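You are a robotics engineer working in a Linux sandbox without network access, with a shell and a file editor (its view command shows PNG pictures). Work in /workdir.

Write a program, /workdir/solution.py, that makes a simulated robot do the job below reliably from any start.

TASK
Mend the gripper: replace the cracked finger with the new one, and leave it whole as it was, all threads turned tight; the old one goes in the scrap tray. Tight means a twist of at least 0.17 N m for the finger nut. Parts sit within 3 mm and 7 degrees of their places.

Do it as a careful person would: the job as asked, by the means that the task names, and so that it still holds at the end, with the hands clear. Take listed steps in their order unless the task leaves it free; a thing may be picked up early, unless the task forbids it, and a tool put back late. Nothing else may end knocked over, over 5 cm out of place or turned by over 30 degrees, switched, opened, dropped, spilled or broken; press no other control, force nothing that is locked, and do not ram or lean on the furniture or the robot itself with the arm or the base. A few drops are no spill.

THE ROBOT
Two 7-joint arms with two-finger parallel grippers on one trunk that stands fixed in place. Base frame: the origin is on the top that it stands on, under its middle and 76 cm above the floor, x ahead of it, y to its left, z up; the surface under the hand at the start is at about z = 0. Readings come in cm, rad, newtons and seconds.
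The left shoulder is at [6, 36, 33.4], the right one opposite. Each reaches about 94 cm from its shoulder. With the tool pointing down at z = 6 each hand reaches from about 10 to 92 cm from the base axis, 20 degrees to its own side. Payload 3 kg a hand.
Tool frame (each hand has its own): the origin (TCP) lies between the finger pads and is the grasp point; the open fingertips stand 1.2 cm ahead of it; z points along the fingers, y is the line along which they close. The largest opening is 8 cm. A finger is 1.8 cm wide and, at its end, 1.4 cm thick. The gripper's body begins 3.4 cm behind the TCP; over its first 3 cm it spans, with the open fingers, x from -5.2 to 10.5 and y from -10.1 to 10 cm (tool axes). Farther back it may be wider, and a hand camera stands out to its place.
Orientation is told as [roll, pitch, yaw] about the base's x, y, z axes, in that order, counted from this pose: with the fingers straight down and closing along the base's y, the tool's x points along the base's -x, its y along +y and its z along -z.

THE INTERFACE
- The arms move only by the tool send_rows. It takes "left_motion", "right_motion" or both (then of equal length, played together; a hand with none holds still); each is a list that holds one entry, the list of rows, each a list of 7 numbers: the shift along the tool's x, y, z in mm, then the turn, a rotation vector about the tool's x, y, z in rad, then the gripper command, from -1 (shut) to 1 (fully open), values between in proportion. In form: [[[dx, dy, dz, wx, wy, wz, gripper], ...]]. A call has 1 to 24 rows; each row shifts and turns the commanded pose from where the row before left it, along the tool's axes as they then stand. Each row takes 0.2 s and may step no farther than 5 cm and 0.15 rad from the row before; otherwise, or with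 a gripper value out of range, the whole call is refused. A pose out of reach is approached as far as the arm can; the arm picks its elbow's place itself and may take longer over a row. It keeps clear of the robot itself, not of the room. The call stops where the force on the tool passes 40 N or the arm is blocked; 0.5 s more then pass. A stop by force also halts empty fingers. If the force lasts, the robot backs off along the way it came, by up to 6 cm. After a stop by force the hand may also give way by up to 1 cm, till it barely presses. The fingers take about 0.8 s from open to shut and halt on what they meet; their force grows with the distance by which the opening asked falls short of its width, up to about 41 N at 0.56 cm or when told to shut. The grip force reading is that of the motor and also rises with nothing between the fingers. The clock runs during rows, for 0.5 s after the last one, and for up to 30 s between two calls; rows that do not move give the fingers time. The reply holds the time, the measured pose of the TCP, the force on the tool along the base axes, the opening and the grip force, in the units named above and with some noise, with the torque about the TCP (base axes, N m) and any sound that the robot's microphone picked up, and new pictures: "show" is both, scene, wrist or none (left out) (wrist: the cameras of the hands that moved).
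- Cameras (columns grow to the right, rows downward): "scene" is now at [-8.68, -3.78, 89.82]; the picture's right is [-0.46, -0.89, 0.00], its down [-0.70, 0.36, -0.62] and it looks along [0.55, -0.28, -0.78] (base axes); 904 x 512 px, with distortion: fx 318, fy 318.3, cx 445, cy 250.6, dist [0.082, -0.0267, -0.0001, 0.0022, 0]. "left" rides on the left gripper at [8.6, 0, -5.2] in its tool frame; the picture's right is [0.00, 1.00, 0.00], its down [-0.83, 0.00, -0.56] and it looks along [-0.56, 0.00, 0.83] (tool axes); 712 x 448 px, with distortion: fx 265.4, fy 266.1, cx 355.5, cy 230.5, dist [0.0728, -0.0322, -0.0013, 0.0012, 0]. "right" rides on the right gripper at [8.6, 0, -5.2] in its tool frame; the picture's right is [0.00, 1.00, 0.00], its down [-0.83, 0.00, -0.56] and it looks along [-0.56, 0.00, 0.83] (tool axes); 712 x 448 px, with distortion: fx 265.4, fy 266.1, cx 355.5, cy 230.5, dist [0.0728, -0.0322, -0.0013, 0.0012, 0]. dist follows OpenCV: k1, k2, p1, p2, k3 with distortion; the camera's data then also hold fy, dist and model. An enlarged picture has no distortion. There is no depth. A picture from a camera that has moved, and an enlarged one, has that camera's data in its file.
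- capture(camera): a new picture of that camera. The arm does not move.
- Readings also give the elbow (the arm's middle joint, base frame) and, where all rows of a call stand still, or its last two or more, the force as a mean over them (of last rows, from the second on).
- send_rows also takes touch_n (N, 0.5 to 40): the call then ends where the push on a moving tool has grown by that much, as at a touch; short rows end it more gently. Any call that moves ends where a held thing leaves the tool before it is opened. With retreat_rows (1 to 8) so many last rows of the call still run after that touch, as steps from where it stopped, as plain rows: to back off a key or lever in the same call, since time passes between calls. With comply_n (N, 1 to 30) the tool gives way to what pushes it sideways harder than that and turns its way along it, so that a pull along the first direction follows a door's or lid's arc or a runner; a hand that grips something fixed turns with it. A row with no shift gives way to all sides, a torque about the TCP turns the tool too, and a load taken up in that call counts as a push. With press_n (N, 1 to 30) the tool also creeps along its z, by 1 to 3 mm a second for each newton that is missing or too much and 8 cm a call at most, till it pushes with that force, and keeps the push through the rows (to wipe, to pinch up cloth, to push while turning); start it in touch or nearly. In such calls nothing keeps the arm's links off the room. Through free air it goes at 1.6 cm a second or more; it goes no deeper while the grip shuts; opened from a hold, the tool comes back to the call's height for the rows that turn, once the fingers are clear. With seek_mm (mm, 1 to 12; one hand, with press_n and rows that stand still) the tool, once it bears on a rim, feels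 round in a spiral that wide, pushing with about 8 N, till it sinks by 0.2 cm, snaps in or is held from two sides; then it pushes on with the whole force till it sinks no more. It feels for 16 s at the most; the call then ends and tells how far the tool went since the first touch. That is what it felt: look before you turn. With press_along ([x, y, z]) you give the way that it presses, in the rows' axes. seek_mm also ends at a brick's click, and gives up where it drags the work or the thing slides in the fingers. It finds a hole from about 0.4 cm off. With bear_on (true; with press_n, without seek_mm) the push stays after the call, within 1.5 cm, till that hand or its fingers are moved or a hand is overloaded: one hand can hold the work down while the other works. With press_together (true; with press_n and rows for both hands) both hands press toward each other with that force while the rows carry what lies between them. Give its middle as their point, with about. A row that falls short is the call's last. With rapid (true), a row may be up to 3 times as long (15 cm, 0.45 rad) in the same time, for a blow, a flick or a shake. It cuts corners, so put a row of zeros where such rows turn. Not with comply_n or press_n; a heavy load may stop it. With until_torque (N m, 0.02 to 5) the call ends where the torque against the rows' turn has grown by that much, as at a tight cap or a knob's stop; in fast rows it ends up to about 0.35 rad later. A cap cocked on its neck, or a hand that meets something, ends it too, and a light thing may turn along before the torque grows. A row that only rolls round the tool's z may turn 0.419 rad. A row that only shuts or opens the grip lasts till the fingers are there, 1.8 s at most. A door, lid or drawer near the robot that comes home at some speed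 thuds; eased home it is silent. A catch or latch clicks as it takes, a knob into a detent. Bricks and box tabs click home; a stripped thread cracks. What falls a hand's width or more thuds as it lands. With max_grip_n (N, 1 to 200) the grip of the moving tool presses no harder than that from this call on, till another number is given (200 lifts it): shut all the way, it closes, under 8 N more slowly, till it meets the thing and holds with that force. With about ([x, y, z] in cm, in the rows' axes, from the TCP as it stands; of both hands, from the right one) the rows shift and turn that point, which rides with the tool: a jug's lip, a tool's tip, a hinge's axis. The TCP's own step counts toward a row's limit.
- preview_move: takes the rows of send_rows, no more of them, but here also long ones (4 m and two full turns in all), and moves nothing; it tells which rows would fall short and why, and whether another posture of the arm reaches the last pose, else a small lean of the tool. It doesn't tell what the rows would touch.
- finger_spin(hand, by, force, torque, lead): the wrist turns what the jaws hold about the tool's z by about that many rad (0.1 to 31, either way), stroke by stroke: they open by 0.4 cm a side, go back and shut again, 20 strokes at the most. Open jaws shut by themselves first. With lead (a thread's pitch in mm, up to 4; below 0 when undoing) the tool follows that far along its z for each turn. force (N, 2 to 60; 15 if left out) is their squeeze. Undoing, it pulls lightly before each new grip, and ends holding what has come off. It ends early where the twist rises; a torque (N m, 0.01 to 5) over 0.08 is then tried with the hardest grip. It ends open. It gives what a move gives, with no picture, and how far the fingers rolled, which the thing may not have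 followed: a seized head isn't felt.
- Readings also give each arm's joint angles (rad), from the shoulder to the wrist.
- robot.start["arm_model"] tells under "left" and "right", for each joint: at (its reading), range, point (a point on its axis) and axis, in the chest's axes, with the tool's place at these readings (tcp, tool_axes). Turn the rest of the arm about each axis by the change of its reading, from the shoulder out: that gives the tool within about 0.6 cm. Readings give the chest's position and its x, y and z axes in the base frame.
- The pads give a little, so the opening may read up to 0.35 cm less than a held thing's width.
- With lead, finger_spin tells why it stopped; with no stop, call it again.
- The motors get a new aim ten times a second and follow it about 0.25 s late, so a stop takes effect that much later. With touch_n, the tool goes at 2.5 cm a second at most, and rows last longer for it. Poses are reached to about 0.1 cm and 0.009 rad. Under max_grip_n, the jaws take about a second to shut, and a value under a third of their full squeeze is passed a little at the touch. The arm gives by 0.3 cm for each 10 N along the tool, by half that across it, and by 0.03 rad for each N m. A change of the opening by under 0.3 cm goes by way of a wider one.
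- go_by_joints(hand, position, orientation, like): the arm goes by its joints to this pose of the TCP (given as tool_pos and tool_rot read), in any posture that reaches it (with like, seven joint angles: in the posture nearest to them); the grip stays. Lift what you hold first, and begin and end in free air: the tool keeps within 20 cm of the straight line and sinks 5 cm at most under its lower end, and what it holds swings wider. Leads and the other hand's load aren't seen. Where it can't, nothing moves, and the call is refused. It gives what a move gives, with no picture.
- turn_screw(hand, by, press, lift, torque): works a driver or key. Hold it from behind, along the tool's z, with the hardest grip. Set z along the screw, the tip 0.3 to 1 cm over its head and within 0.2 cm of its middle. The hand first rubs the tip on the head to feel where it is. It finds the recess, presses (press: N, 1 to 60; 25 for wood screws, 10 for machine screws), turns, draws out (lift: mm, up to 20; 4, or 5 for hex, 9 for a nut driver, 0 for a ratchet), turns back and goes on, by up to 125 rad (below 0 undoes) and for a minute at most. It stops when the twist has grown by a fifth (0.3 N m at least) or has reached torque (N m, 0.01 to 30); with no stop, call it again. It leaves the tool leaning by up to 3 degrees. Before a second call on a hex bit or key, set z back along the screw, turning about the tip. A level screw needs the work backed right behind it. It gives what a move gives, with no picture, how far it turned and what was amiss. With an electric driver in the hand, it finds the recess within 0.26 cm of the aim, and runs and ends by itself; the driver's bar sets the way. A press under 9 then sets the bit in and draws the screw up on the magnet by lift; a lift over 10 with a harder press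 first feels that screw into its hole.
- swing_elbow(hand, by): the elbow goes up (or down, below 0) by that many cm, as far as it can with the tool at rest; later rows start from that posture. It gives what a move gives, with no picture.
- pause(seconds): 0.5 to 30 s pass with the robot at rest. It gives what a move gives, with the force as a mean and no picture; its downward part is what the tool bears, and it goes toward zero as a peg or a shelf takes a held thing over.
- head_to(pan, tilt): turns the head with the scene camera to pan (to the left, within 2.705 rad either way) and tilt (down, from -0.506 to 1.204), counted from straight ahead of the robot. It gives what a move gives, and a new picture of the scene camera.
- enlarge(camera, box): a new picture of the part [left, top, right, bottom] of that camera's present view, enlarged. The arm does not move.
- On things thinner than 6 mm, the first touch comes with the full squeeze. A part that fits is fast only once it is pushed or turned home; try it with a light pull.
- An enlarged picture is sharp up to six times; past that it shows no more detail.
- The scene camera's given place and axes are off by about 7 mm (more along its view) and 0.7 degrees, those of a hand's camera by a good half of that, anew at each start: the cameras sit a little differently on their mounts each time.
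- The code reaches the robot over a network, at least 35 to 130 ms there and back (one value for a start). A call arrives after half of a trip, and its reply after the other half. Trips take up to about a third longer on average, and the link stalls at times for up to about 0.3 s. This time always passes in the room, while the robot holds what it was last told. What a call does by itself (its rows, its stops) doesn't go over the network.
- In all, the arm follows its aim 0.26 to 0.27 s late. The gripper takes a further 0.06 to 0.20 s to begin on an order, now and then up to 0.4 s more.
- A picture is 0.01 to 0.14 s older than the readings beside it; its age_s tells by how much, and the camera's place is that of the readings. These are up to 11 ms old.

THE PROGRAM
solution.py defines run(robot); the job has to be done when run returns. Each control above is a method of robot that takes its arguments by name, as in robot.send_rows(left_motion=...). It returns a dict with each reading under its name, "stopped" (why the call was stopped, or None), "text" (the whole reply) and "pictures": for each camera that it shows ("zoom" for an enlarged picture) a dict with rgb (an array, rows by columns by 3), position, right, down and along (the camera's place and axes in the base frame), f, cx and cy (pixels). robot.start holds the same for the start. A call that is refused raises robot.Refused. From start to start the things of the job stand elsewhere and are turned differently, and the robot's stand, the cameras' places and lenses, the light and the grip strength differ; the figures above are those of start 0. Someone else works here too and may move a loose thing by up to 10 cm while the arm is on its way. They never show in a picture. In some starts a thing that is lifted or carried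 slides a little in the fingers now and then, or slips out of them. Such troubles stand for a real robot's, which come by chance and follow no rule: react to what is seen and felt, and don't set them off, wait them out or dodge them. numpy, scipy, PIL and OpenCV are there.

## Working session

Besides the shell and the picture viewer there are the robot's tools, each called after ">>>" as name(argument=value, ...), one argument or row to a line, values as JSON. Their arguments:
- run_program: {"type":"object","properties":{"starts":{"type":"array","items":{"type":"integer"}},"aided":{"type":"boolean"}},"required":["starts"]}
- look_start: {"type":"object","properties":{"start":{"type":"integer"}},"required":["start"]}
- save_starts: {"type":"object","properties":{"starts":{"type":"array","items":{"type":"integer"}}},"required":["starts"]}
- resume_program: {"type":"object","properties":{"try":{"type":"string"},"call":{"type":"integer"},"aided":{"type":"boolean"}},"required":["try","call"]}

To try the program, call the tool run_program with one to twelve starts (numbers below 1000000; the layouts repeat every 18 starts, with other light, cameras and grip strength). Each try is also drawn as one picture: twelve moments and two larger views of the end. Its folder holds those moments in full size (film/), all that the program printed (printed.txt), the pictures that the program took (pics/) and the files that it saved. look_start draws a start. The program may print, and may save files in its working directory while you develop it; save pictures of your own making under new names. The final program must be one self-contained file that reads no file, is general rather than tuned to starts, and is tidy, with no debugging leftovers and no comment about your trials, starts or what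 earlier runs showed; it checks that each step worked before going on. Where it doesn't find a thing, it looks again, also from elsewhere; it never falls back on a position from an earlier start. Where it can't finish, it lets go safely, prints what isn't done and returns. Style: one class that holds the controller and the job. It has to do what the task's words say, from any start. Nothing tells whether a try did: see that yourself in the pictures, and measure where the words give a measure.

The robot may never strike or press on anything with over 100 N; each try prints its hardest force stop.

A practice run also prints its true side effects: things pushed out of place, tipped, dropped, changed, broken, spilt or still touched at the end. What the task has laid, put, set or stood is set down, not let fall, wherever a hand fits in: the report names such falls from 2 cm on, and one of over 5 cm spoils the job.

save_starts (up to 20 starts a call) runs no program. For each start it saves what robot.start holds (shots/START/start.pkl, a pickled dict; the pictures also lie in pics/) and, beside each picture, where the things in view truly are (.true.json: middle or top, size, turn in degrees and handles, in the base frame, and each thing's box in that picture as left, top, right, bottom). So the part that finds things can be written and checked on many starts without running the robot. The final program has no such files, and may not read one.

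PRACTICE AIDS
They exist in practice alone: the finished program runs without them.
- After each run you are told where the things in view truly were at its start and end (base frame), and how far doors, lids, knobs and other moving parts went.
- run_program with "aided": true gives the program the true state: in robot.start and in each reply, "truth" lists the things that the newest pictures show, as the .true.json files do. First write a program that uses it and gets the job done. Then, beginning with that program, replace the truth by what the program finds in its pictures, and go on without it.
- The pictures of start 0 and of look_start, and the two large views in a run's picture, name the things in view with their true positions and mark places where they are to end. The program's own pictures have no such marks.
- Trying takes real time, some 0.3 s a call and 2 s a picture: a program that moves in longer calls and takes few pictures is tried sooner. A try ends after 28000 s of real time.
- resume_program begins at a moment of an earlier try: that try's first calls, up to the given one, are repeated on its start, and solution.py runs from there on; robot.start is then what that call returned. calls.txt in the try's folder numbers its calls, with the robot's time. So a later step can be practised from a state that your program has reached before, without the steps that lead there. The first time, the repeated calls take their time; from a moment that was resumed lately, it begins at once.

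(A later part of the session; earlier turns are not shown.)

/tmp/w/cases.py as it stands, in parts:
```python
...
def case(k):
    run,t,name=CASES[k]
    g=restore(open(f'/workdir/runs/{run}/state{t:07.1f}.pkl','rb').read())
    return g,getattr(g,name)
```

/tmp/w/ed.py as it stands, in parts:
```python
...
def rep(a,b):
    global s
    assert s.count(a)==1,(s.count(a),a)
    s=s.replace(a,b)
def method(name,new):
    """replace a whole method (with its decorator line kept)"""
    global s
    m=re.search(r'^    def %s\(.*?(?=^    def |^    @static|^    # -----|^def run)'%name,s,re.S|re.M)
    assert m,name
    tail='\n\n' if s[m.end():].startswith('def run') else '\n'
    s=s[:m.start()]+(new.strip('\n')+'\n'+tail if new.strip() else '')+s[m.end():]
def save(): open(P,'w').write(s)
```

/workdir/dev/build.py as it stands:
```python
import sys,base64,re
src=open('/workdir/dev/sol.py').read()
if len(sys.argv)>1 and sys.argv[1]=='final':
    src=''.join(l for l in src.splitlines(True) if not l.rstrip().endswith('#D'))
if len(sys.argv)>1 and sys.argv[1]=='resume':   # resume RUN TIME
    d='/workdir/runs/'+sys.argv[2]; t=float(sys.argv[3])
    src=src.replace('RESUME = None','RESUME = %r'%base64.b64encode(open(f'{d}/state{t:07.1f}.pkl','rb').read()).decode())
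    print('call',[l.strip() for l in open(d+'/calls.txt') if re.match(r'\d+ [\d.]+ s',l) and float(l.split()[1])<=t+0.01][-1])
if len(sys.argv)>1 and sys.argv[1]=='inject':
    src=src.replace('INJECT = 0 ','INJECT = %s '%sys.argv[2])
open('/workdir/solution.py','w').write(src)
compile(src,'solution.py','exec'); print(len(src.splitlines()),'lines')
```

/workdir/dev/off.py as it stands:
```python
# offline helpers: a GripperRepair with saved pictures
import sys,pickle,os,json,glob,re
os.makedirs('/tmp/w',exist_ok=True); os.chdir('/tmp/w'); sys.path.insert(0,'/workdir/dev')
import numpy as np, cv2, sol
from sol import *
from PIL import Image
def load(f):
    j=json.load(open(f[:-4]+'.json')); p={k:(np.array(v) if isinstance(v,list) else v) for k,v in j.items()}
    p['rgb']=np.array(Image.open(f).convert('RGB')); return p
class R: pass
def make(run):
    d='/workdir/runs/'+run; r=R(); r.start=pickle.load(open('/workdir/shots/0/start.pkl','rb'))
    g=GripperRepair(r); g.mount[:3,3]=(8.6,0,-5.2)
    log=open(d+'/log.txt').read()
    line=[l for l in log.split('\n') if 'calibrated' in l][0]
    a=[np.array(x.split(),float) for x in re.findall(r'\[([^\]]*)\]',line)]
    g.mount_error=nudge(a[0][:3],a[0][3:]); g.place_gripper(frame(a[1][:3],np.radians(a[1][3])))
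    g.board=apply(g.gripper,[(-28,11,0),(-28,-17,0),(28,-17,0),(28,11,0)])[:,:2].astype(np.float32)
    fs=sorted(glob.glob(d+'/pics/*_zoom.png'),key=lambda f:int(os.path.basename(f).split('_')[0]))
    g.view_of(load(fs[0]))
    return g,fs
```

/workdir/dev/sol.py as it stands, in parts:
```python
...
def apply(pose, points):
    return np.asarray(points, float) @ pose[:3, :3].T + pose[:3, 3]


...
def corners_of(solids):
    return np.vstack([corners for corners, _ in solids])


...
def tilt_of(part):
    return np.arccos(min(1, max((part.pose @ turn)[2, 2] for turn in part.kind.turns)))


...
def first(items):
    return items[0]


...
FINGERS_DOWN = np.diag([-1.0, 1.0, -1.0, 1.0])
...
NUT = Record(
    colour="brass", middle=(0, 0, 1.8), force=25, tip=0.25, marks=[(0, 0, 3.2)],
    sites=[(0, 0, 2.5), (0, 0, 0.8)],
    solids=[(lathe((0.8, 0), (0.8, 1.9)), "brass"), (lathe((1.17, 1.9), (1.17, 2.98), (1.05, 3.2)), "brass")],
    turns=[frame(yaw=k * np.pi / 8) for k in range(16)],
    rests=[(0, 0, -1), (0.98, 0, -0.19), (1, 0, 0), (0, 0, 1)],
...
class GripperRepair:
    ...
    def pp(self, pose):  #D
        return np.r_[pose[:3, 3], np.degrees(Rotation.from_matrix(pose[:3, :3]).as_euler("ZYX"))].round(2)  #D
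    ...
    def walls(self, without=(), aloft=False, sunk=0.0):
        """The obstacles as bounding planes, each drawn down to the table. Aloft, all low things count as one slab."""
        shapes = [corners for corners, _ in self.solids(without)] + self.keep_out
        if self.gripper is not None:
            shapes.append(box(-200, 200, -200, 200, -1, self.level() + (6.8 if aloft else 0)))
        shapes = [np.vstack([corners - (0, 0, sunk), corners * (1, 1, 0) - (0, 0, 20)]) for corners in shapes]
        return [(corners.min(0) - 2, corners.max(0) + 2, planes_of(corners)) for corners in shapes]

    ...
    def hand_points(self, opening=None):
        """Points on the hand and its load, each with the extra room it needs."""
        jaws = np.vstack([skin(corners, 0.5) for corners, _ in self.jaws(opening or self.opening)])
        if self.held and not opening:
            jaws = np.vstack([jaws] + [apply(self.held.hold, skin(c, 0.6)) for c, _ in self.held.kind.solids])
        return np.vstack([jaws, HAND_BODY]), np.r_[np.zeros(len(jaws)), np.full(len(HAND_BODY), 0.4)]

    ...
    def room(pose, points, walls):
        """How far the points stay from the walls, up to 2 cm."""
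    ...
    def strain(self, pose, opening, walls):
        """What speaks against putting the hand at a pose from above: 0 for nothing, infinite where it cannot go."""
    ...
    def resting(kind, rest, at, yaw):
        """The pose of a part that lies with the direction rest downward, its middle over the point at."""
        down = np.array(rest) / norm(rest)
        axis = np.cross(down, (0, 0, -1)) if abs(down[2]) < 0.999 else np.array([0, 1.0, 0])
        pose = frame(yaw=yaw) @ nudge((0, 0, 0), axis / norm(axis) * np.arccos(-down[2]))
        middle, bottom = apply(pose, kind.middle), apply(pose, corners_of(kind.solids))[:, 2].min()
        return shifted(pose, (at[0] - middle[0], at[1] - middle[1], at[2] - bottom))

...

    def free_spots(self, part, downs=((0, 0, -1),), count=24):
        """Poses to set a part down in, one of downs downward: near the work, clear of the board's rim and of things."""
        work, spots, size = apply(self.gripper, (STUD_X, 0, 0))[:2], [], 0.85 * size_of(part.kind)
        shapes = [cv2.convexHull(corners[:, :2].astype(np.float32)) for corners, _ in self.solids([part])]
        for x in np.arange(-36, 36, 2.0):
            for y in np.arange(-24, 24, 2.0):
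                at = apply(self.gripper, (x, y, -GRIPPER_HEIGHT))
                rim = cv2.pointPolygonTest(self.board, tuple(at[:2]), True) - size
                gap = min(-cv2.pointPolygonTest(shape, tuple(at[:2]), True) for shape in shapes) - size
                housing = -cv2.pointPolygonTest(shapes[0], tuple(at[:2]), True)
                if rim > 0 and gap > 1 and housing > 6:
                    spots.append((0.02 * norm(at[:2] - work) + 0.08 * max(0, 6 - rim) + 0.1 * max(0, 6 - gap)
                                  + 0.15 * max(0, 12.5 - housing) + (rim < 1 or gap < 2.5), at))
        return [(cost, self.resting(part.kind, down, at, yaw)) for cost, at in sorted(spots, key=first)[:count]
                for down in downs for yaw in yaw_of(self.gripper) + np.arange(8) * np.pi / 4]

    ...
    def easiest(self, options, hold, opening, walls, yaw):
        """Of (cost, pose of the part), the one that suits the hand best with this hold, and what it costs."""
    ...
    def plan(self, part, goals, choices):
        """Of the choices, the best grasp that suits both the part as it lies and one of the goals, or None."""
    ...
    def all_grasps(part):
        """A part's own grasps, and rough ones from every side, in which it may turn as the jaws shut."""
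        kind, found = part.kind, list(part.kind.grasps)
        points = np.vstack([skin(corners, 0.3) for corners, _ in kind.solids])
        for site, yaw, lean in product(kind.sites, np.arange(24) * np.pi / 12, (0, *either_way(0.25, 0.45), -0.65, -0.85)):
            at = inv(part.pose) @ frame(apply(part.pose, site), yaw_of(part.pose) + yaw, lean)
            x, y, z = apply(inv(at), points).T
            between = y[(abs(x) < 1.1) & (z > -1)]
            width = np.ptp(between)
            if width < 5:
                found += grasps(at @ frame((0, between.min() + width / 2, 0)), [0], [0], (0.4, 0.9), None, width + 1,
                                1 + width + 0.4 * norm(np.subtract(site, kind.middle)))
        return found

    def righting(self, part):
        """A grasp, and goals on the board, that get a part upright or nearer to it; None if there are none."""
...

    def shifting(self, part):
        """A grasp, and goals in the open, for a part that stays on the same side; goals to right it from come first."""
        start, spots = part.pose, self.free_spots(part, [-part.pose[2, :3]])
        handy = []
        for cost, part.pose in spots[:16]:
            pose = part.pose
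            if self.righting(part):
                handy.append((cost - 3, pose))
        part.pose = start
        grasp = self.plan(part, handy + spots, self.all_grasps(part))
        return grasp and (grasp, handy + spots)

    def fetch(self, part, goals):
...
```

```bash
cd /workdir && sed -n 1150,1490p dev/sol.py
```

```text
        handy = []
        for cost, part.pose in spots[:16]:
            pose = part.pose
            if self.righting(part):
                handy.append((cost - 3, pose))
        part.pose = start
        grasp = self.plan(part, handy + spots, self.all_grasps(part))
        return grasp and (grasp, handy + spots)

    def fetch(self, part, goals):
        """Gets a part into the hand so that it can go to one of goals(part), by way of the board if it lies awkwardly.

        A lying nut is stood up first, as its tilt in the jaws is hard to see.
        """
        for attempt in range(7):
            if part.state == "lost":
                self.search(part)
            if part.state == "held":
                return
            if part.kind is not NUT or tilt_of(part) < 0.5 or attempt > 4:
                grasp = self.plan(part, goals(part), self.all_grasps(part) if part is self.old else part.kind.grasps)
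                if grasp is not None:
                    return self.pick(part, grasp)
            detour = self.righting(part) or self.shifting(part)
            if not detour:
                break
            self.pick(part, detour[0])
            self.set_down(part, detour[1])
        raise RuntimeError(f"the hand cannot get at the {part.name}")

    def hold(self, part, grasp):
        part.state, part.grasp, part.hold, part.width = "held", grasp, inv(grasp.pose), self.now["right_grip_width"]
        self.held = part

    def pick(self, part, grasp):
        """Grips a part, after a last look at a loose one, and lifts it gently."""
        self.travel(self.above(part.pose @ grasp.pose, 3, opening=grasp.opening), grasp.opening)
        mounted, part.state = part.state == "mounted", "lost"
        if not mounted:
            support, pose = self.refine([self.picture(apply(part.pose, corners_of(part.kind.solids)), 25)], part, part.pose)
            if support < 0.45:
                raise RuntimeError(f"the {part.name} is no longer where it was")
            part.pose = pose
        if not self.approach(part.pose @ grasp.pose, tolerance=0.05 if mounted else 0.1):
            raise RuntimeError(f"the hand met something on its way to the {part.name}")
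        width = self.shut_jaws(part.kind.force)
        self.log("   shut", part.name, width, self.now["right_gripper_force"], self.now["right_ft_force"])  #D
        if width < 0.5 or (grasp.width and abs(width - grasp.width + 0.05) > 0.35):
            self.open_jaws(grasp.opening)
            raise RuntimeError(f"the jaws missed the {part.name}")
        self.hold(part, grasp)
        lift = self.gripper[2, 3] + STUD_TOP + 0.5 - apply(part.pose, corners_of(part.kind.solids))[:, 2].min()
        if lift < 5 and not self.move(raised(self.aim, max(lift, 0.5)), step=0.3, touch_n=8):
            self.move(part.pose @ grasp.pose, step=0.3, touch_n=6)
            self.release(part)
            self.found(part, part.pose)
            raise RuntimeError(f"the {part.name} sticks on the studs")

    def release(self, part):
        """Opens the jaws and takes them up, clear of the part."""
        part.pose, part.state, self.held = self.tool() @ part.hold, "loose", None
        self.open_jaws(part.grasp.opening)
        self.move(self.above(self.aim, 3), step=2)

    def carry(self, part, goals, short):
        """Takes the held part over a goal that the hand can bring it to, or that short of. Gives the goal or None."""
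        walls = self.walls(sunk=short)
        for _ in range(3):
            goal = self.easiest(goals, part.hold, part.grasp.opening, walls, self.angles(self.aim)[0])[1]
            if goal is None:
                break
            self.travel(self.above(goal @ inv(part.hold), 3, 1.5))
            self.measure_hold(part)
            if self.strain(goal @ inv(part.hold), part.grasp.opening, walls) < np.inf:
                self.log("  carry", part.name, "goal", self.pp(goal), "tool", self.pp(goal @ inv(part.hold) @ FINGERS_DOWN))  #D
                return goal
        return None

    def set_down(self, part, goals):
        """Lowers the held part till the surface takes it, and looks how it stands."""
        goal = self.carry(part, goals, 0.4)
        if goal is None:
            goal = self.carry(part, self.free_spots(part, [part.hold[2, :3]]), 2)
        if goal is None:
            raise RuntimeError(f"there is no room to set the {part.name} down")
        tool = goal @ inv(part.hold)
        self.travel(self.above(tool, 3))
        if self.move(raised(tool, 0.7), step=0.5, touch_n=3):
            self.move(raised(tool, -1.3), step=0.12, touch_n=2.5)
        height = self.tool()[2, 3] - tool[2, 3]
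        self.log("   set down", part.name, round(height, 2), self.now["right_ft_force"])  #D
        if not -1.15 < height < (1.15 if part.grasp.width else 4):
            self.move(self.above(self.aim, 3))
            raise RuntimeError(f"the {part.name} found no footing")
        self.release(part)
        pose = raised(part.pose, goal[2, 3] - part.pose[2, 3])
        support, part.pose = self.refine([self.picture(apply(pose, corners_of(part.kind.solids)), 25)], part, pose)
        if support < 0.55:
            part.state = "lost"

    def slide_on(self, part):
        """Puts the held part on its studs, trying slightly other places where it does not go on."""
        for attempt, offset in enumerate(np.array([(0, 0), (0, 0), (1, 0), (-1, 0), (0, 1), (0, -1)]) * 0.11):
            goal = self.carry(part, self.seats(part), 0.5)
            if goal is None:
                break
            tool = shifted(goal, self.gripper[:3, :3] @ (*offset, 0)) @ inv(part.hold)
            bottom = apply(goal, corners_of(part.kind.solids))[:, 2].min()
            depth, holes = self.gripper[2, 3] + STUD_TOP - bottom, apply(part.hold @ inv(goal), (*goal[:2, 3], bottom))
            self.travel(self.above(tool, 3))
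            if self.approach(raised(tool, depth + 0.25), holes, 0.03):
                for _ in range(4):
                    self.move(raised(self.aim, tool[2, 3] - 0.3 - self.tool()[2, 3]), step=0.15, touch_n=4)
                    left = self.tool()[2, 3] - tool[2, 3]
                    self.log("   slide_on", part.name, offset, "left", round(left, 2), "of", round(depth, 2), self.now["right_ft_force"], (self.tool() - tool)[:2, 3].round(2))  #D
                    if left < 0.2 or left > depth - 0.3:
                        break
                if attempt and left > depth - 0.25 and part is not self.new:
                    self.move(still=2, press_n=5, seek_mm=3, press_along=(-self.aim[2, :3]).round(3).tolist())
                    self.aim = self.tool()
                    left = self.aim[2, 3] - tool[2, 3]
                    self.log("   seek", part.name, "left", round(left, 2), self.now["right_ft_force"], (self.tool() - tool)[:2, 3].round(2))  #D
                if left < min(0.5, depth - 0.25):
                    self.release(part)
                    part.state, part.pose = "mounted", raised(self.gripper @ part.seat, THREAD_LENGTH * (part.kind is NUT))
                    return
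            self.move(raised(self.aim, depth + 1), step=0.5)
        self.set_down(part, self.free_spots(part))
        raise RuntimeError(f"the {part.name} does not go on its studs")

    # ------------------------------------------------------------ the nuts

    def hand_to_nut(self, nut, yaw):
        """Brings the open jaws down round the head of a mounted nut."""
        nut.pose = frame(nut.pose[:3, 3], yaw)
        tool = nut.pose @ NUT.grasps[0].pose
        self.travel(self.above(tool, 3, opening=NUT_OPENING), NUT_OPENING)
        if not self.approach(tool):
            raise RuntimeError("the hand met something on its way to a nut")
        return tool

    def grip_nut(self, force):
        if abs(self.shut_jaws(force) - NUT.grasps[0].width) > 0.25:
            self.open_jaws(NUT_OPENING)
            raise RuntimeError("the jaws missed a nut")

    def regrip(self, angle, tool):
        """Opens, rolls back and centres the jaws on the nut again."""
        self.opening = self.jaw_order = NUT_OPENING
        self.move()
        self.roll(angle)
        error = tool[:3, 3] - self.tool()[:3, 3]
        if norm(error) > 0.1:
            self.move(shifted(self.aim, 0.6 * error))

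    def unscrew(self, nut):
        """Undoes a nut stroke by stroke, and ends holding it."""
        low, high = self.yaw_range(nut.pose[:3, 3])
        tool, lead = self.hand_to_nut(nut, low), (high - low) / (2 * np.pi) * THREAD_PITCH
        rise = (inv(self.gripper) @ nut.pose)[2, 3] - NUT_SEAT
        for stroke in range(int((THREAD_LENGTH - min(rise, THREAD_LENGTH)) / lead) + 3):
            self.grip_nut(NUT.force if stroke else 200)
            self.roll(low - high, -lead)
            self.log("   stroke", stroke, (self.tool() - tool)[:3, 3].round(2), self.now["right_ft_force"], self.now["right_ft_torque"], self.now["right_grip_width"])  #D
            if rise + lead < THREAD_LENGTH + 0.05:
                tool, nut.pose = raised(tool, lead), raised(nut.pose, lead)
            rise += lead
            if rise > THREAD_LENGTH and self.move(raised(self.aim, 1.0), step=0.25, touch_n=4):
                return self.hold(nut, NUT.grasps[0])
            self.regrip(high - low, tool)
        raise RuntimeError("a nut does not come off")

    def run_down(self, nut):
        """Turns a nut down with a light grip till it bears on the clamp bar."""
        low, high = self.yaw_range(nut.pose[:3, 3])
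        tool, seat = self.hand_to_nut(nut, high), (self.gripper @ nut.seat @ NUT.grasps[0].pose)[2, 3]
        for stroke in range(14):
            self.grip_nut(20)
            free = self.roll(high - low, 0.1, until_torque=0.1)
            turned = high - self.angles(self.tool())[0]
            self.log("   stroke", stroke, round(turned, 2), (self.tool() - tool)[:3, 3].round(2), self.now["right_ft_force"], self.now["right_ft_torque"], self.now["right_grip_width"])  #D
            drop = min(turned / (2 * np.pi) * THREAD_PITCH, tool[2, 3] - seat)
            tool, nut.pose = raised(tool, -drop), raised(nut.pose, -drop)
            if not free and turned < 1.2 and tool[2, 3] < seat + 0.2:
                break
            self.regrip(-turned, tool)
        self.open_jaws(NUT_OPENING)
        self.move(self.above(self.aim, 3))
        self.inspect(fresh=nut)
        if (inv(self.gripper) @ nut.pose)[2, 3] > NUT_SEAT + 0.15:
            raise RuntimeError("a nut has not gone down its thread")

    def tighten(self, nut):
        """Turns a nut on in short steps till the twist that it resists with is well over the one asked for.

        Where the pads slip before that, the twist peaks as they ride over the knurl, and those peaks have to do.
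        """
        tool, twists = self.hand_to_nut(nut, np.mean(self.yaw_range(nut.pose[:3, 3])) + 0.8), [0] * 32
        for force, margin in ((TIGHTENING_GRIP, 1.5), (TIGHTENING_GRIP, 1.35), (200, 1.35), (200, 1.2), (200, 1.05)):
            self.grip_nut(force)
            for _ in range(16):
                self.roll(0.08)
                twists.append(self.now["right_ft_torque"][2])
                firm = np.mean(twists[-3:]) > 1.5 * TIGHT and min(twists[-3:]) > TIGHT
                if firm:
                    break
            self.log("   tighten", force, self.now["right_gripper_force"], twists[-16:], round(np.percentile(twists[-32:], 87), 2))  #D
            if firm or np.percentile(twists[-32:], 87) > margin * TIGHT:
                self.open_jaws(NUT_OPENING)
                self.move(self.above(self.aim, 3))
                return
            self.regrip(-16 * 0.08, tool)
        raise RuntimeError("a nut does not come tight")

    # ------------------------------------------------------------ the job

    def take_off(self, part):
        """Takes a part off the gripper and sets it down: the cracked finger in the tray, all else on the board."""
        spots = self.tray_spots if part is self.old else self.free_spots
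        self.review()
        if part.state == "mounted":
            self.inspect(fresh=part)
            if part.kind is NUT:
                self.unscrew(part)
        elif part.state == "loose" and part is not self.old and part.pose[2, 3] < self.level() + 5:
            return
        elif part.state == "loose" and self.in_tray() and not self.plan(part, spots(part), self.all_grasps(part)):
            return
        self.fetch(part, spots)
        self.set_down(part, spots(part))
        if part is self.old:
            self.review()
            if not self.in_tray():
                raise RuntimeError("the cracked finger is not in the tray")

    def in_tray(self):
        corners = apply(inv(self.tray.pose) @ self.old.pose, corners_of(OLD_FINGER.solids))
        return (abs(corners[:, :2]) < corners_of(TRAY.solids)[:, :2].max(0)).all() and corners[:, 2].min() < 1.2

    def put_on(self, part):
        """Puts a part on its studs, and runs a nut down."""
        self.review()
        if part.state == "loose":
            self.inspect()
        if part.state != "mounted":
            self.fetch(part, self.seats)
            self.slide_on(part)
        self.inspect(fresh=part)
        if part.kind is NUT:
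            self.run_down(part)

    def fasten(self, nuts):
        self.inspect(np.sign(nuts[0].seat[0, 3]))
        for nut in nuts:
            self.tighten(nut)

    def check(self):
        """A last look at the mended side and at the tray."""
        self.inspect()
        self.review()
        if not self.in_tray():
            self.take_off(self.old)

    def make_room(self):
        """Takes the left hand out of the way and gives the right arm an upright elbow."""
        start, park = self.tool("left"), self.shoulder * (1, -1, 1) + (39, -6, 9)
        shift = start[:3, :3].T @ (park - start[:3, 3])
        lift = start[:3, :3].T @ (0, 0, max(0, park[2] - start[2, 3]))
        rows = []
        for leg in (lift, shift - lift):
            count = int(norm(leg) // 4) + 1
            rows += [[*map(float, leg * 10 / count), 0, 0, 0, 1]] * count
        self.now = self.robot.send_rows(left_motion=[rows])
        if self.now["stopped"]:
            raise RuntimeError("the left arm was stopped on its way")
        self.straighten()

    def back_off(self):
        """Gets the hand up into free air after a step has failed."""
        if not self.held and self.jaw_order == 0:
            self.open_jaws(min(8, self.now["right_grip_width"] + 1))
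        self.move(self.above(self.aim, 0, room=6), step=1, touch_n=10)

    def run(self):
        steps = [("move the left arm aside", self.make_room), ("find the gripper", self.survey)]
        steps += [(f"take off the {part.name}", self.take_off, part) for part in (*self.nuts, self.bar, self.old)]
        steps += [(f"put on the {part.name}", self.put_on, part) for part in (self.new, self.bar, *self.nuts)]
        steps += [("tighten the new finger's nuts", self.fasten, self.nuts),
                  ("tighten the other finger's nuts", self.fasten, self.far_nuts), ("check the work", self.check)]
        failures = 0
        steps = steps[-getattr(self, "todo", 99):]  #D
        while steps and failures < 8:
            name, step, *arguments = steps[0]
            self.log("STEP", name); dump(self, len(steps))  #D
            try:
                if failures:
                    self.back_off()
                step(*arguments)
                steps, failures = steps[1:], 0
            except (RuntimeError, ValueError, self.robot.Refused) as trouble:
                print(f"While trying to {name}: {trouble}.")
                self.log("TROUBLE", name, trouble)  #D
                if not isinstance(trouble, RuntimeError): import traceback; traceback.print_exc(file=LOG)  #D
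                failures += 1
        self.withdraw()
        print("Not done: " + "; ".join(step[0] for step in steps) + "." if steps else "The gripper is mended.")

    def withdraw(self):
        """Sets down whatever the hand still holds and takes the hand clear."""
        for _ in range(3):
            try:
                self.back_off()
                if self.held:
                    self.set_down(self.held, self.free_spots(self.held))
                self.move(self.above(self.aim, 0, room=12))
                if self.gripper is not None: self.look_down(*self.gripper[:2, 3], 45); self.picture()  #D
                return
            except (RuntimeError, ValueError, self.robot.Refused) as trouble:
                print(f"While taking the hand clear: {trouble}.")


import pickle, io, base64  #D
KINDS = dict(old=OLD_FINGER, new=NEW_FINGER, bar=BAR, nut=NUT, tray=TRAY)  #D
RESUME = None  #D
class P(pickle.Pickler):  #D
    def persistent_id(self, o): return next((k for k, v in KINDS.items() if v is o), None)  #D
class U(pickle.Unpickler):  #D
    def persistent_load(self, k): return KINDS[k]  #D
def dump(g, todo):  #D
    d = {k: v for k, v in g.__dict__.items() if k not in ("robot", "now", "lens")}  #D
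    d["now"] = {k: v for k, v in g.now.items() if k not in ("pictures", "truth")}; d["todo"] = todo  #D
    d["lens"] = {**g.lens, "rgb": g.lens["rgb"].shape}  #D
    with open(f"state{g.now['t']:07.1f}.pkl", "wb") as f: P(f).dump(d)  #D
def restore(data, robot=None):  #D
    g = GripperRepair.__new__(GripperRepair); g.__dict__ = U(io.BytesIO(data)).load(); g.robot = robot  #D
    g.lens["rgb"] = np.zeros(g.lens["rgb"], np.uint8)  #D
    return g  #D
def run(robot):
    if RESUME: return restore(base64.b64decode(RESUME), robot).run()  #D
    GripperRepair(robot).run()
```

```bash
cd /tmp/w && cat t8.py cases.py t7.py; cat ed.py
```

```text
from cases import *
def trial(g,part,goals):
    t=time.time(); chain=''
    for attempt in range(7):
        if part.kind is not NUT or tilt_of(part)<0.5 or attempt>4:
            gr=g.plan(part,goals(part),g.all_grasps(part) if part is g.old else part.kind.grasps)
            if gr is not None: chain+='D%.0f'%np.degrees(np.arccos(-gr.pose[2,2])); break
        d=g.righting(part); chain+='R' if d else 'S'; d=d or g.shifting(part)
        if not d: chain+='-FAIL'; break
        gr,spots=d; part.state='held'
        goal=g.easiest(spots,inv(gr.pose),gr.opening,g.walls(sunk=0.4),0)[1]; part.state='loose'
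        down=-goal[2,:3]
        best=max(((np.dot(down,turn[:3,:3]@np.array(r)/norm(r)),turn[:3,:3]@np.array(r)) for r in part.kind.rests for turn in part.kind.turns),key=first)[1]
        d=goal[:3,:3]@best/norm(best); ax=np.cross(d,(0,0,-1)); 
        R=nudge((0,0,0),ax/max(norm(ax),1e-9)*np.arccos(np.clip(-d[2],-1,1)))
        mid=apply(goal,part.kind.middle); p=R@goal; p=shifted(p,mid-apply(p,part.kind.middle))
        part.pose=raised(p,g.level()-apply(p,corners_of(part.kind.solids))[:,2].min())
        if chain.endswith('SSS'): chain+='-LOOP'; break
    else: chain+='-LOOP'
    return f'{chain}({time.time()-t:.0f}s)'
if __name__=='__main__':
  for k in CASES:
    g,part=case(k)
    print(k,part.name,len(g.all_grasps(part)),len(g.free_spots(part))//8,g.in_tray(),trial(g,part,g.tray_spots if part is g.old else g.seats),flush=True)
import sys,time; sys.path.insert(0,'/workdir/dev')
from off import *
GripperRepair.log=lambda self,*a: None
CASES={'105':('023_start105',541.1,'new'),'108':('023_start108',622.8,'old'),'109':('023_start109',538.9,'new'),'110':('023_start110',642.4,'bar'),'7':('023_start7',547.9,'new'),'12':('021_start12',605.4,'bar')}
def case(k):
    run,t,name=CASES[k]
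    g=restore(open(f'/workdir/runs/{run}/state{t:07.1f}.pkl','rb').read())
    return g,getattr(g,name)
from cases import *
from collections import Counter
for k in CASES:
    g,part=case(k); walls=g.walls(); c=Counter(); ok=[]
    for gr in g.all_grasps(part):
        pose=part.pose@gr.pose
        lean=np.arccos(np.clip(-pose[2,2],-1,1))
        if lean>1.2: c['lean']+=1; continue
        pts=g.hand_points(gr.opening); n=len(pts[0])-len(HAND_BODY)
        if g.room(pose,(pts[0][:n],pts[1][:n]),walls)<0.08: c['jaws']+=1; continue
        if g.room(pose,(pts[0][n:],pts[1][n:]),walls)<0.08: c['body']+=1; continue
        if g.strain(pose,gr.opening,walls)==np.inf: c['arm']+=1; continue
        c['ok']+=1
    print(k,part.name,apply(inv(g.gripper),apply(part.pose,part.kind.middle)).round(1),dict(c),'spots',len(g.free_spots(part))//8)
import re
P='/workdir/dev/sol.py'
s=open(P).read()
def rep(a,b):
    global s
    assert s.count(a)==1,(s.count(a),a)
    s=s.replace(a,b)
def method(name,new):
    """replace a whole method (with its decorator line kept)"""
    global s
    m=re.search(r'^    def %s\(.*?(?=^    def |^    @static|^    # -----|^def run)'%name,s,re.S|re.M)
    assert m,name
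    tail='\n\n' if s[m.end():].startswith('def run') else '\n'
    s=s[:m.start()]+(new.strip('\n')+'\n'+tail if new.strip() else '')+s[m.end():]
def save(): open(P,'w').write(s)
```

```bash
cd /tmp/w && time python3 t7.py; python3 - <<'E'
from cases import *
for k in ('12','110','7'):
    g,part=case(k)
    rel=inv(g.gripper)@part.pose
    print(k, g.pp(rel), apply(rel,corners_of(part.kind.solids)).round(1).tolist())
    for p in g.parts:
        if p.state=='loose': print('   ',p.name,apply(inv(g.gripper),apply(p.pose,p.kind.middle)).round(1))
E
```

```text
105 new finger [-2.1 -8.  -5.5] {'lean': 48, 'jaws': 706, 'body': 199, 'ok': 31} spots 13
108 cracked finger [-21.1  -6.   -5. ] {'lean': 48, 'jaws': 231, 'body': 403, 'ok': 247, 'arm': 53} spots 1
109 new finger [13.4 -1.3 -5.9] {'jaws': 580, 'lean': 16, 'body': 19, 'ok': 5} spots 6
110 clamp bar [10.6 -4.4 -7.5] {'jaws': 471, 'body': 145} spots 24
7 new finger [17.6  2.6 -6.1] {'lean': 60, 'jaws': 300, 'body': 395, 'ok': 120, 'arm': 91} spots 18
12 clamp bar [12.9  3.2 -8.1] {'jaws': 510, 'body': 72, 'ok': 3, 'arm': 3} spots 24
12 [12.89  3.22 -8.73 94.21 -1.28 -1.47] [[16.2, 2.6, -8.7], [16.2, 2.6, -7.5], [9.7, 2.1, -8.8], [9.7, 2.1, -7.6], [16.1, 4.3, -8.6], [16.1, 4.3, -7.4], [9.6, 3.9, -8.8], [9.5, 3.8, -7.6]]
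    cracked finger [-20.6  -2.1  -6.1]
    clamp bar [12.9  3.2 -8.1]
    finger nut [22.  -0.1 -7. ]
    finger nut [22.  8. -7.]
    scrap tray [-20.7  -1.9  -7.2]
110 [10.62 -4.33 -8.06 34.97 -4.8  10.66] [[11.8, -7.4, -8.7], [11.8, -7.7, -7.6], [8.0, -2.2, -7.5], [8.1, -2.5, -6.4], [13.2, -6.4, -8.6], [13.3, -6.7, -7.4], [9.4, -1.2, -7.4], [9.5, -1.5, -6.2]]
    cracked finger [-20.7  -2.3  -6.1]
    clamp bar [10.6 -4.4 -7.5]
    finger nut [21.8  3.5 -6.9]
    finger nut [ 17.7 -12.6  -7. ]
    scrap tray [-20.7  -1.9  -7.2]
7 [  14.92    2.3    -5.36 -123.85   -0.14 -110.55] [[17.8, 4.5, -2.3], [18.4, 4.1, -2.6], [15.9, 5.8, -8.4], [16.5, 5.3, -8.7], [15.1, 0.4, -2.3], [15.7, 0.0, -2.6], [13.1, 1.7, -8.4], [13.8, 1.3, -8.7], [17.9, 6.1, -4.3], [17.2, 6.5, -6.5], [17.1, 4.8, -4.3], [16.4, 5.3, -6.5], [17.7, 4.4, -4.5], [17.0, 4.8, -6.8], [22.9, 2.7, -6.5], [22.2, 3.2, -8.7], [22.5, 2.1, -6.5], [21.8, 2.6, -8.7], [20.6, 4.6, -5.5], [22.9, 3.1, -6.5], [19.9, 5.1, -7.5], [22.3, 3.5, -8.6], [20.4, 4.4, -5.5], [22.7, 2.8, -6.5], [19.8, 4.8, -7.5], [22.1, 3.3, -8.6]]
    cracked finger [-20.7  -2.   -6.1]
    new finger [17.6  2.6 -6.1]
    clamp bar [ 10.4 -12.2  -8.1]
    finger nut [ 21.9 -12.2  -7. ]
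    finger nut [22.   5.8 -7. ]
    scrap tray [-20.6  -1.9  -7.3]
real	0m15.755s
user	0m14.958s
sys	0m0.157s
```

```bash
cd /tmp/w && python3 - <<'E'
from cases import *
g,part=case('12'); walls=g.walls()
there=g.walls([part],sunk=0.15)
spots=g.free_spots(part,[-part.pose[2,:3]])
for gr in g.all_grasps(part):
    pose=part.pose@gr.pose
    s=g.strain(pose,gr.opening,walls)
    if s<np.inf:
        print(gr.width,gr.opening,gr.cost,g.pp(inv(g.gripper)@pose@FINGERS_DOWN),s,g.easiest(spots,inv(gr.pose),gr.opening,there,0)[0], g.room(pose,g.hand_points(gr.opening),walls))
print(g.shifting(part) is None)
E
time python3 t8.py
```

```text
None 3.865870062168228 5.225870062168228 [ 15.37   3.09  -7.2  154.21 -14.32   0.  ] 0.707763142433524 inf 0.14998490904665707
None 3.3046390720886913 4.664639072088692 [ 15.48   3.28  -7.2  169.21 -14.32  -0.  ] 0.8173390795415048 inf 0.14998490904665707
None 2.7676040211912785 4.127604021191279 [  15.49    3.4    -7.2  -175.79  -14.32    0.  ] 0.9972525114221731 inf 0.14998490904665684
True
105 new finger 984 13 True SD66(9s)
108 cracked finger 982 1 True D87(7s)
109 new finger 620 6 True SD17(26s)
110 clamp bar 616 24 True S-FAIL(10s)
7 new finger 966 18 True SSS-LOOP(25s)
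12 clamp bar 588 24 True S-FAIL(13s)
real	1m31.134s
user	1m28.128s
sys	0m0.134s
```

```bash
cd /tmp/w && python3 - <<'E'
exec(open('/tmp/w/ed.py').read())
rep("[0], [0], (0.4, 0.9), None, width + 1,","[0], [0], (0.4, 0.8, 1.15), None, width + 1,")
save()
E
cat /workdir/dev/off.py | head -30; python3 - <<'E'
from cases import *
g,part=case('7')
print(apply(inv(g.gripper),np.c_[g.board,np.zeros(4)]).round(1))
spots=g.free_spots(part,[-part.pose[2,:3]])
t=time.time()
for i in range(len(spots)//8):
    row=''
    for cost,pose in spots[8*i:8*i+8]:
        part.pose=pose
        row+='R' if g.righting(part) else '.'
    print(apply(inv(g.gripper),apply(pose,part.kind.middle)).round(1),round(cost,2),row,round(time.time()-t),flush=True)
E
```

```text
# offline helpers: a GripperRepair with saved pictures
import sys,pickle,os,json,glob,re
os.makedirs('/tmp/w',exist_ok=True); os.chdir('/tmp/w'); sys.path.insert(0,'/workdir/dev')
import numpy as np, cv2, sol
from sol import *
from PIL import Image
def load(f):
    j=json.load(open(f[:-4]+'.json')); p={k:(np.array(v) if isinstance(v,list) else v) for k,v in j.items()}
    p['rgb']=np.array(Image.open(f).convert('RGB')); return p
class R: pass
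def make(run):
    d='/workdir/runs/'+run; r=R(); r.start=pickle.load(open('/workdir/shots/0/start.pkl','rb'))
    g=GripperRepair(r); g.mount[:3,3]=(8.6,0,-5.2)
    log=open(d+'/log.txt').read()
    line=[l for l in log.split('\n') if 'calibrated' in l][0]
    a=[np.array(x.split(),float) for x in re.findall(r'\[([^\]]*)\]',line)]
    g.mount_error=nudge(a[0][:3],a[0][3:]); g.place_gripper(frame(a[1][:3],np.radians(a[1][3])))
    g.board=apply(g.gripper,[(-28,11,0),(-28,-17,0),(28,-17,0),(28,11,0)])[:,:2].astype(np.float32)
    fs=sorted(glob.glob(d+'/pics/*_zoom.png'),key=lambda f:int(os.path.basename(f).split('_')[0]))
    g.view_of(load(fs[0]))
    return g,fs
[[-28.3  10.2  -9.6]
 [-28.4 -17.3  -9.6]
 [ 27.1 -17.3  -9.6]
 [ 27.2  10.2  -9.6]]
[20.  -4.  -6.2] 1.17 ........ 3
[18.  -4.  -6.2] 1.2 ........ 5
[18.  -2.  -6.2] 1.22 ........ 8
[22.  -4.  -6.2] 2.09 ........ 11
[22.  -2.  -6.2] 2.12 ........ 13
[20.  -2.  -6.2] 2.19 ........ 16
[18.  -6.  -6.2] 2.35 ........ 18
[18.   0.  -6.2] 2.39 ........ 21
[16.  -2.  -6.2] 2.49 ........ 24
[16.  -4.  -6.2] 2.5 ........ 26
[16.   0.  -6.2] 2.51 ........ 29
[16.  -6.  -6.2] 2.53 ........ 31
[ -0.  -12.   -6.2] 2.68 ..RRRR.. 34
[ -2.  -12.   -6.2] 2.71 ..RRRR.. 36
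[16.   2.  -6.2] 2.73 ........ 39
[ -4.  -12.   -6.2] 2.73 ..RRRR.. 41
[ -6.  -12.   -6.2] 2.76 ...RRR.. 43
[ -8.  -12.   -6.2] 2.79 ...RRR.. 46
```

```bash
cd /tmp/w && python3 - <<'E'
exec(open('/tmp/w/ed.py').read())
rep("def free_spots(self, part, downs=((0, 0, -1),), count=24):","def free_spots(self, part, downs=((0, 0, -1),), count=24, apart=0):")
rep("""        return [(cost, self.resting(part.kind, down, at, yaw)) for cost, at in sorted(spots, key=first)[:count]
""","""        chosen = []
        for cost, at in sorted(spots, key=first):
            if all(norm(at - other) > apart for _, other in chosen):
                chosen.append((cost, at))
        return [(cost, self.resting(part.kind, down, at, yaw)) for cost, at in chosen[:count]
""")
method('shifting','''
    def shifting(self, part):
        """A grasp, and goals in the open, for a part that stays on the same side; goals to right it from come first."""
        start, downs, handy = part.pose, [-part.pose[2, :3]], []
        for cost, pose in self.free_spots(part, downs, 6, apart=5):
            part.pose = pose
            if len(handy) < 8 and self.righting(part):
                handy.append((cost - 5, pose))
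        part.pose, spots = start, handy + self.free_spots(part, downs)
        grasp = self.plan(part, spots, self.all_grasps(part))
        return grasp and (grasp, spots)
''')
save()
E
time python3 t8.py
```

```text
105 new finger 1444 13 True SD66(16s)
108 cracked finger 1441 1 True D87(9s)
109 new finger 898 6 True SD17(13s)
110 clamp bar 914 24 True SD11(7s)
7 new finger 1417 18 True SD66(11s)
12 clamp bar 872 24 True SD11(7s)
real	1m4.696s
user	1m3.289s
sys	0m0.159s
```

```bash
cd /tmp/w && cat t5.py; cat t3.py; nproc
```

```text
# Monte Carlo: a part that was moved next to the housing
import sys; args=sys.argv[1:]; sys.argv=['x','1','018_start3',args[0]]
exec(open('/tmp/w/t3.py').read().split("if __name__")[0])
name=args[1]
part,goals={'new':(g.new,g.seats),'bar':(g.bar,g.seats),'nut':(g.nuts[0],g.seats),'lnut':(g.nuts[0],g.seats)}[name]
if name!='new': g.new.state,g.new.pose='mounted',g.gripper@g.new.seat
if 'nut' in name: g.bar.state='mounted'
shapes=[cv2.convexHull(apply(inv(g.gripper),c)[:,:2].astype(np.float32)) for c,_ in placed(g.gripper,HOUSING)]
n=0
while n<int(args[2]):
    u,v,yaw=rng.uniform(-3,17),rng.uniform(-12,11),rng.uniform(0,6.28)
    pose=g.resting(part.kind,part.kind.rests[name=='lnut'],apply(g.gripper,(u,v,-GRIPPER_HEIGHT)),yaw+yaw_of(g.gripper))
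    pts=np.vstack([apply(inv(g.gripper)@pose,skin(c,0.5)) for c,_ in part.kind.solids])[:,:2]
    gap=min(-cv2.pointPolygonTest(sh,tuple(map(float,p)),True) for sh in shapes for p in pts)
    if not 0.2<gap<4: continue
    n+=1
    print(name,f'u{u:.1f} v{v:.1f} yaw{np.degrees(yaw):.0f} gap{gap:.1f}',trial(part,goals,pose),flush=True)
import sys,time; sys.path.insert(0,'/workdir/dev')
from off import *
GripperRepair.log=lambda self,*a: None
g,fs=make(sys.argv[2])
g.find_board(g.view_of(load(fs[0])))
g.found(g.tray,frame((39.6,-41.7,0.9),np.radians(45)))
rng=np.random.default_rng(int(sys.argv[3]))
g.aim=frame((55,-25,30))@FINGERS_DOWN
def trial(part,goals,pose):
    part.state,part.pose='loose',pose
    t=time.time(); chain=''
    for _ in range(6):
        gr=g.plan(part,goals(part),g.all_grasps(part) if part is g.old else part.kind.grasps)
        if gr is not None: chain+='D'; break
        d=g.righting(part); chain+='R' if d else 'S'; d=d or g.shifting(part)
        if not d: chain+='-FAIL'; break
        gr,spots=d; part.state='held'
        goal=g.easiest(spots,inv(gr.pose),gr.opening,g.walls(sunk=0.4),0)[1]; part.state='loose'
        down=-goal[2,:3]
        best=max(((np.dot(down,turn[:3,:3]@np.array(r)/norm(r)),turn[:3,:3]@np.array(r)) for r in part.kind.rests for turn in part.kind.turns),key=first)[1]
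        d=goal[:3,:3]@best/norm(best); ax=np.cross(d,(0,0,-1)); 
        R=nudge((0,0,0),ax/max(norm(ax),1e-9)*np.arccos(np.clip(-d[2],-1,1)))
        mid=apply(goal,part.kind.middle); p=R@goal; p=shifted(p,mid-apply(p,part.kind.middle))
        part.pose=raised(p,g.level()-apply(p,corners_of(part.kind.solids))[:,2].min())
        if chain.endswith('SSS'): chain+='-LOOP'; break
    else: chain+='-LOOP'
    return f'{chain}({time.time()-t:.0f}s)'
for n in g.nuts+[g.bar,g.old]: n.state='lost'
if __name__=='__main__':
  for key in sys.argv[4:]:
    name,r=key.split(':'); part,goals={'new':(g.new,g.seats),'old':(g.old,g.tray_spots),'bar':(g.bar,g.seats),'nut':(g.nuts[0],g.seats)}[name]
    for rest in [part.kind.rests[int(c)] for c in r]:
        out=[]
        for k in range(int(sys.argv[1])):
            u,v=[(rng.uniform(13,26),rng.uniform(-14,8)),(rng.uniform(-4,14),rng.uniform(-15,-9)),(rng.uniform(13,26),rng.uniform(-14,8)),(rng.uniform(0,12),rng.uniform(8,10))][k%4]
            yaw=rng.uniform(0,6.28)
            pose=g.resting(part.kind,rest,apply(g.gripper,(u,v,-GRIPPER_HEIGHT)),yaw)
            out.append(f'{u:.0f},{v:.0f},{np.degrees(yaw):.0f}:'+trial(part,goals,pose))
        print(part.name,rest,*out,flush=True)
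    part.state='lost'
2
```

```bash
cd /tmp/w && python3 - <<'E'
s=open('t3.py').read()
s=s.replace("""    for _ in range(6):
        gr=g.plan(part,goals(part),g.all_grasps(part) if part is g.old else part.kind.grasps)
        if gr is not None: chain+='D'; break
""","""    for attempt in range(7):
        if part.kind is not NUT or tilt_of(part)<0.5 or attempt>4:
            gr=g.plan(part,goals(part),g.all_grasps(part) if part is g.old else part.kind.grasps)
            if gr is not None: chain+='D'; break
""")
open('t3.py','w').write(s)
E
(timeout 500 python3 t3.py 8 018_start3 1 nut:123 > o1.txt 2>&1 &) ; timeout 500 python3 t3.py 6 018_start3 2 bar:1 new:1234 > o2.txt 2>&1; sleep 5; cat o1.txt o2.txt
```

```text
clamp bar (1, 0, 0) 16,-7,99:SD(6s) -1,-12,246:SD(6s) 25,3,169:D(0s) 10,9,146:SD(6s) 20,-1,249:D(0s) -0,-14,301:D(0s)
new finger (-1, 0, -0.094) 18,7,217:D(0s) 11,-14,337:SD(5s) 26,-9,15:D(0s) 10,8,21:SD(5s) 26,-4,53:SD(5s) 1,-11,75:D(0s)
new finger (0, 0.937, 0.35) 20,3,286:SD(10s) 7,-14,290:SD(9s) 26,-1,318:SD(9s) 0,10,241:SD(8s) 16,-8,231:SD(8s) -2,-12,87:SD(8s)
new finger (0, -0.937, 0.35) 15,-5,93:SRD(8s) 8,-9,329:SRD(10s) 14,4,284:SRD(11s) 9,8,252:SRD(11s) 17,-3,65:RD(1s) 1,-9,4:RD(1s)
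new finger (0.708, 0, 0.706) 25,7,355:SRD(20s) 4,-14,54:SRD(20s) 20,-5,127:RD(1s) 2,8,110:SRD(19s) 24,-4,116:RD(1s) -1,-13,78:SRD(19s)
```

```bash
cd /tmp/w && sleep 100; cat o1.txt; pgrep -af t3.py
```

```text
finger nut (0.98, 0, -0.19) 20,7,198:SRD(34s) 6,-13,145:SRD(33s) 19,8,195:SRD(29s) 9,9,330:SRD(37s) 14,-2,302:SRD(41s) 10,-14,289:RD(5s) 24,-4,232:RD(3s) 12,8,174:SRD(35s)
finger nut (1, 0, 0) 25,-5,238:SRD(20s) -0,-10,114:SRD(20s) 16,-5,137:SRD(20s) 4,9,71:SRD(22s) 26,-9,135:RD(2s) 4,-11,132:SRD(20s) 17,-1,285:SRD(19s) 6,8,48:SRD(19s)
6985 timeout 500 python3 t3.py 8 018_start3 1 nut:123
```

```bash
cd /workdir && python3 dev/build.py && grep -n "^INJECT" solution.py && cp dev/sol.py dev/sol_024.py
```

```text
1492 lines
18:INJECT = 0  #D
```

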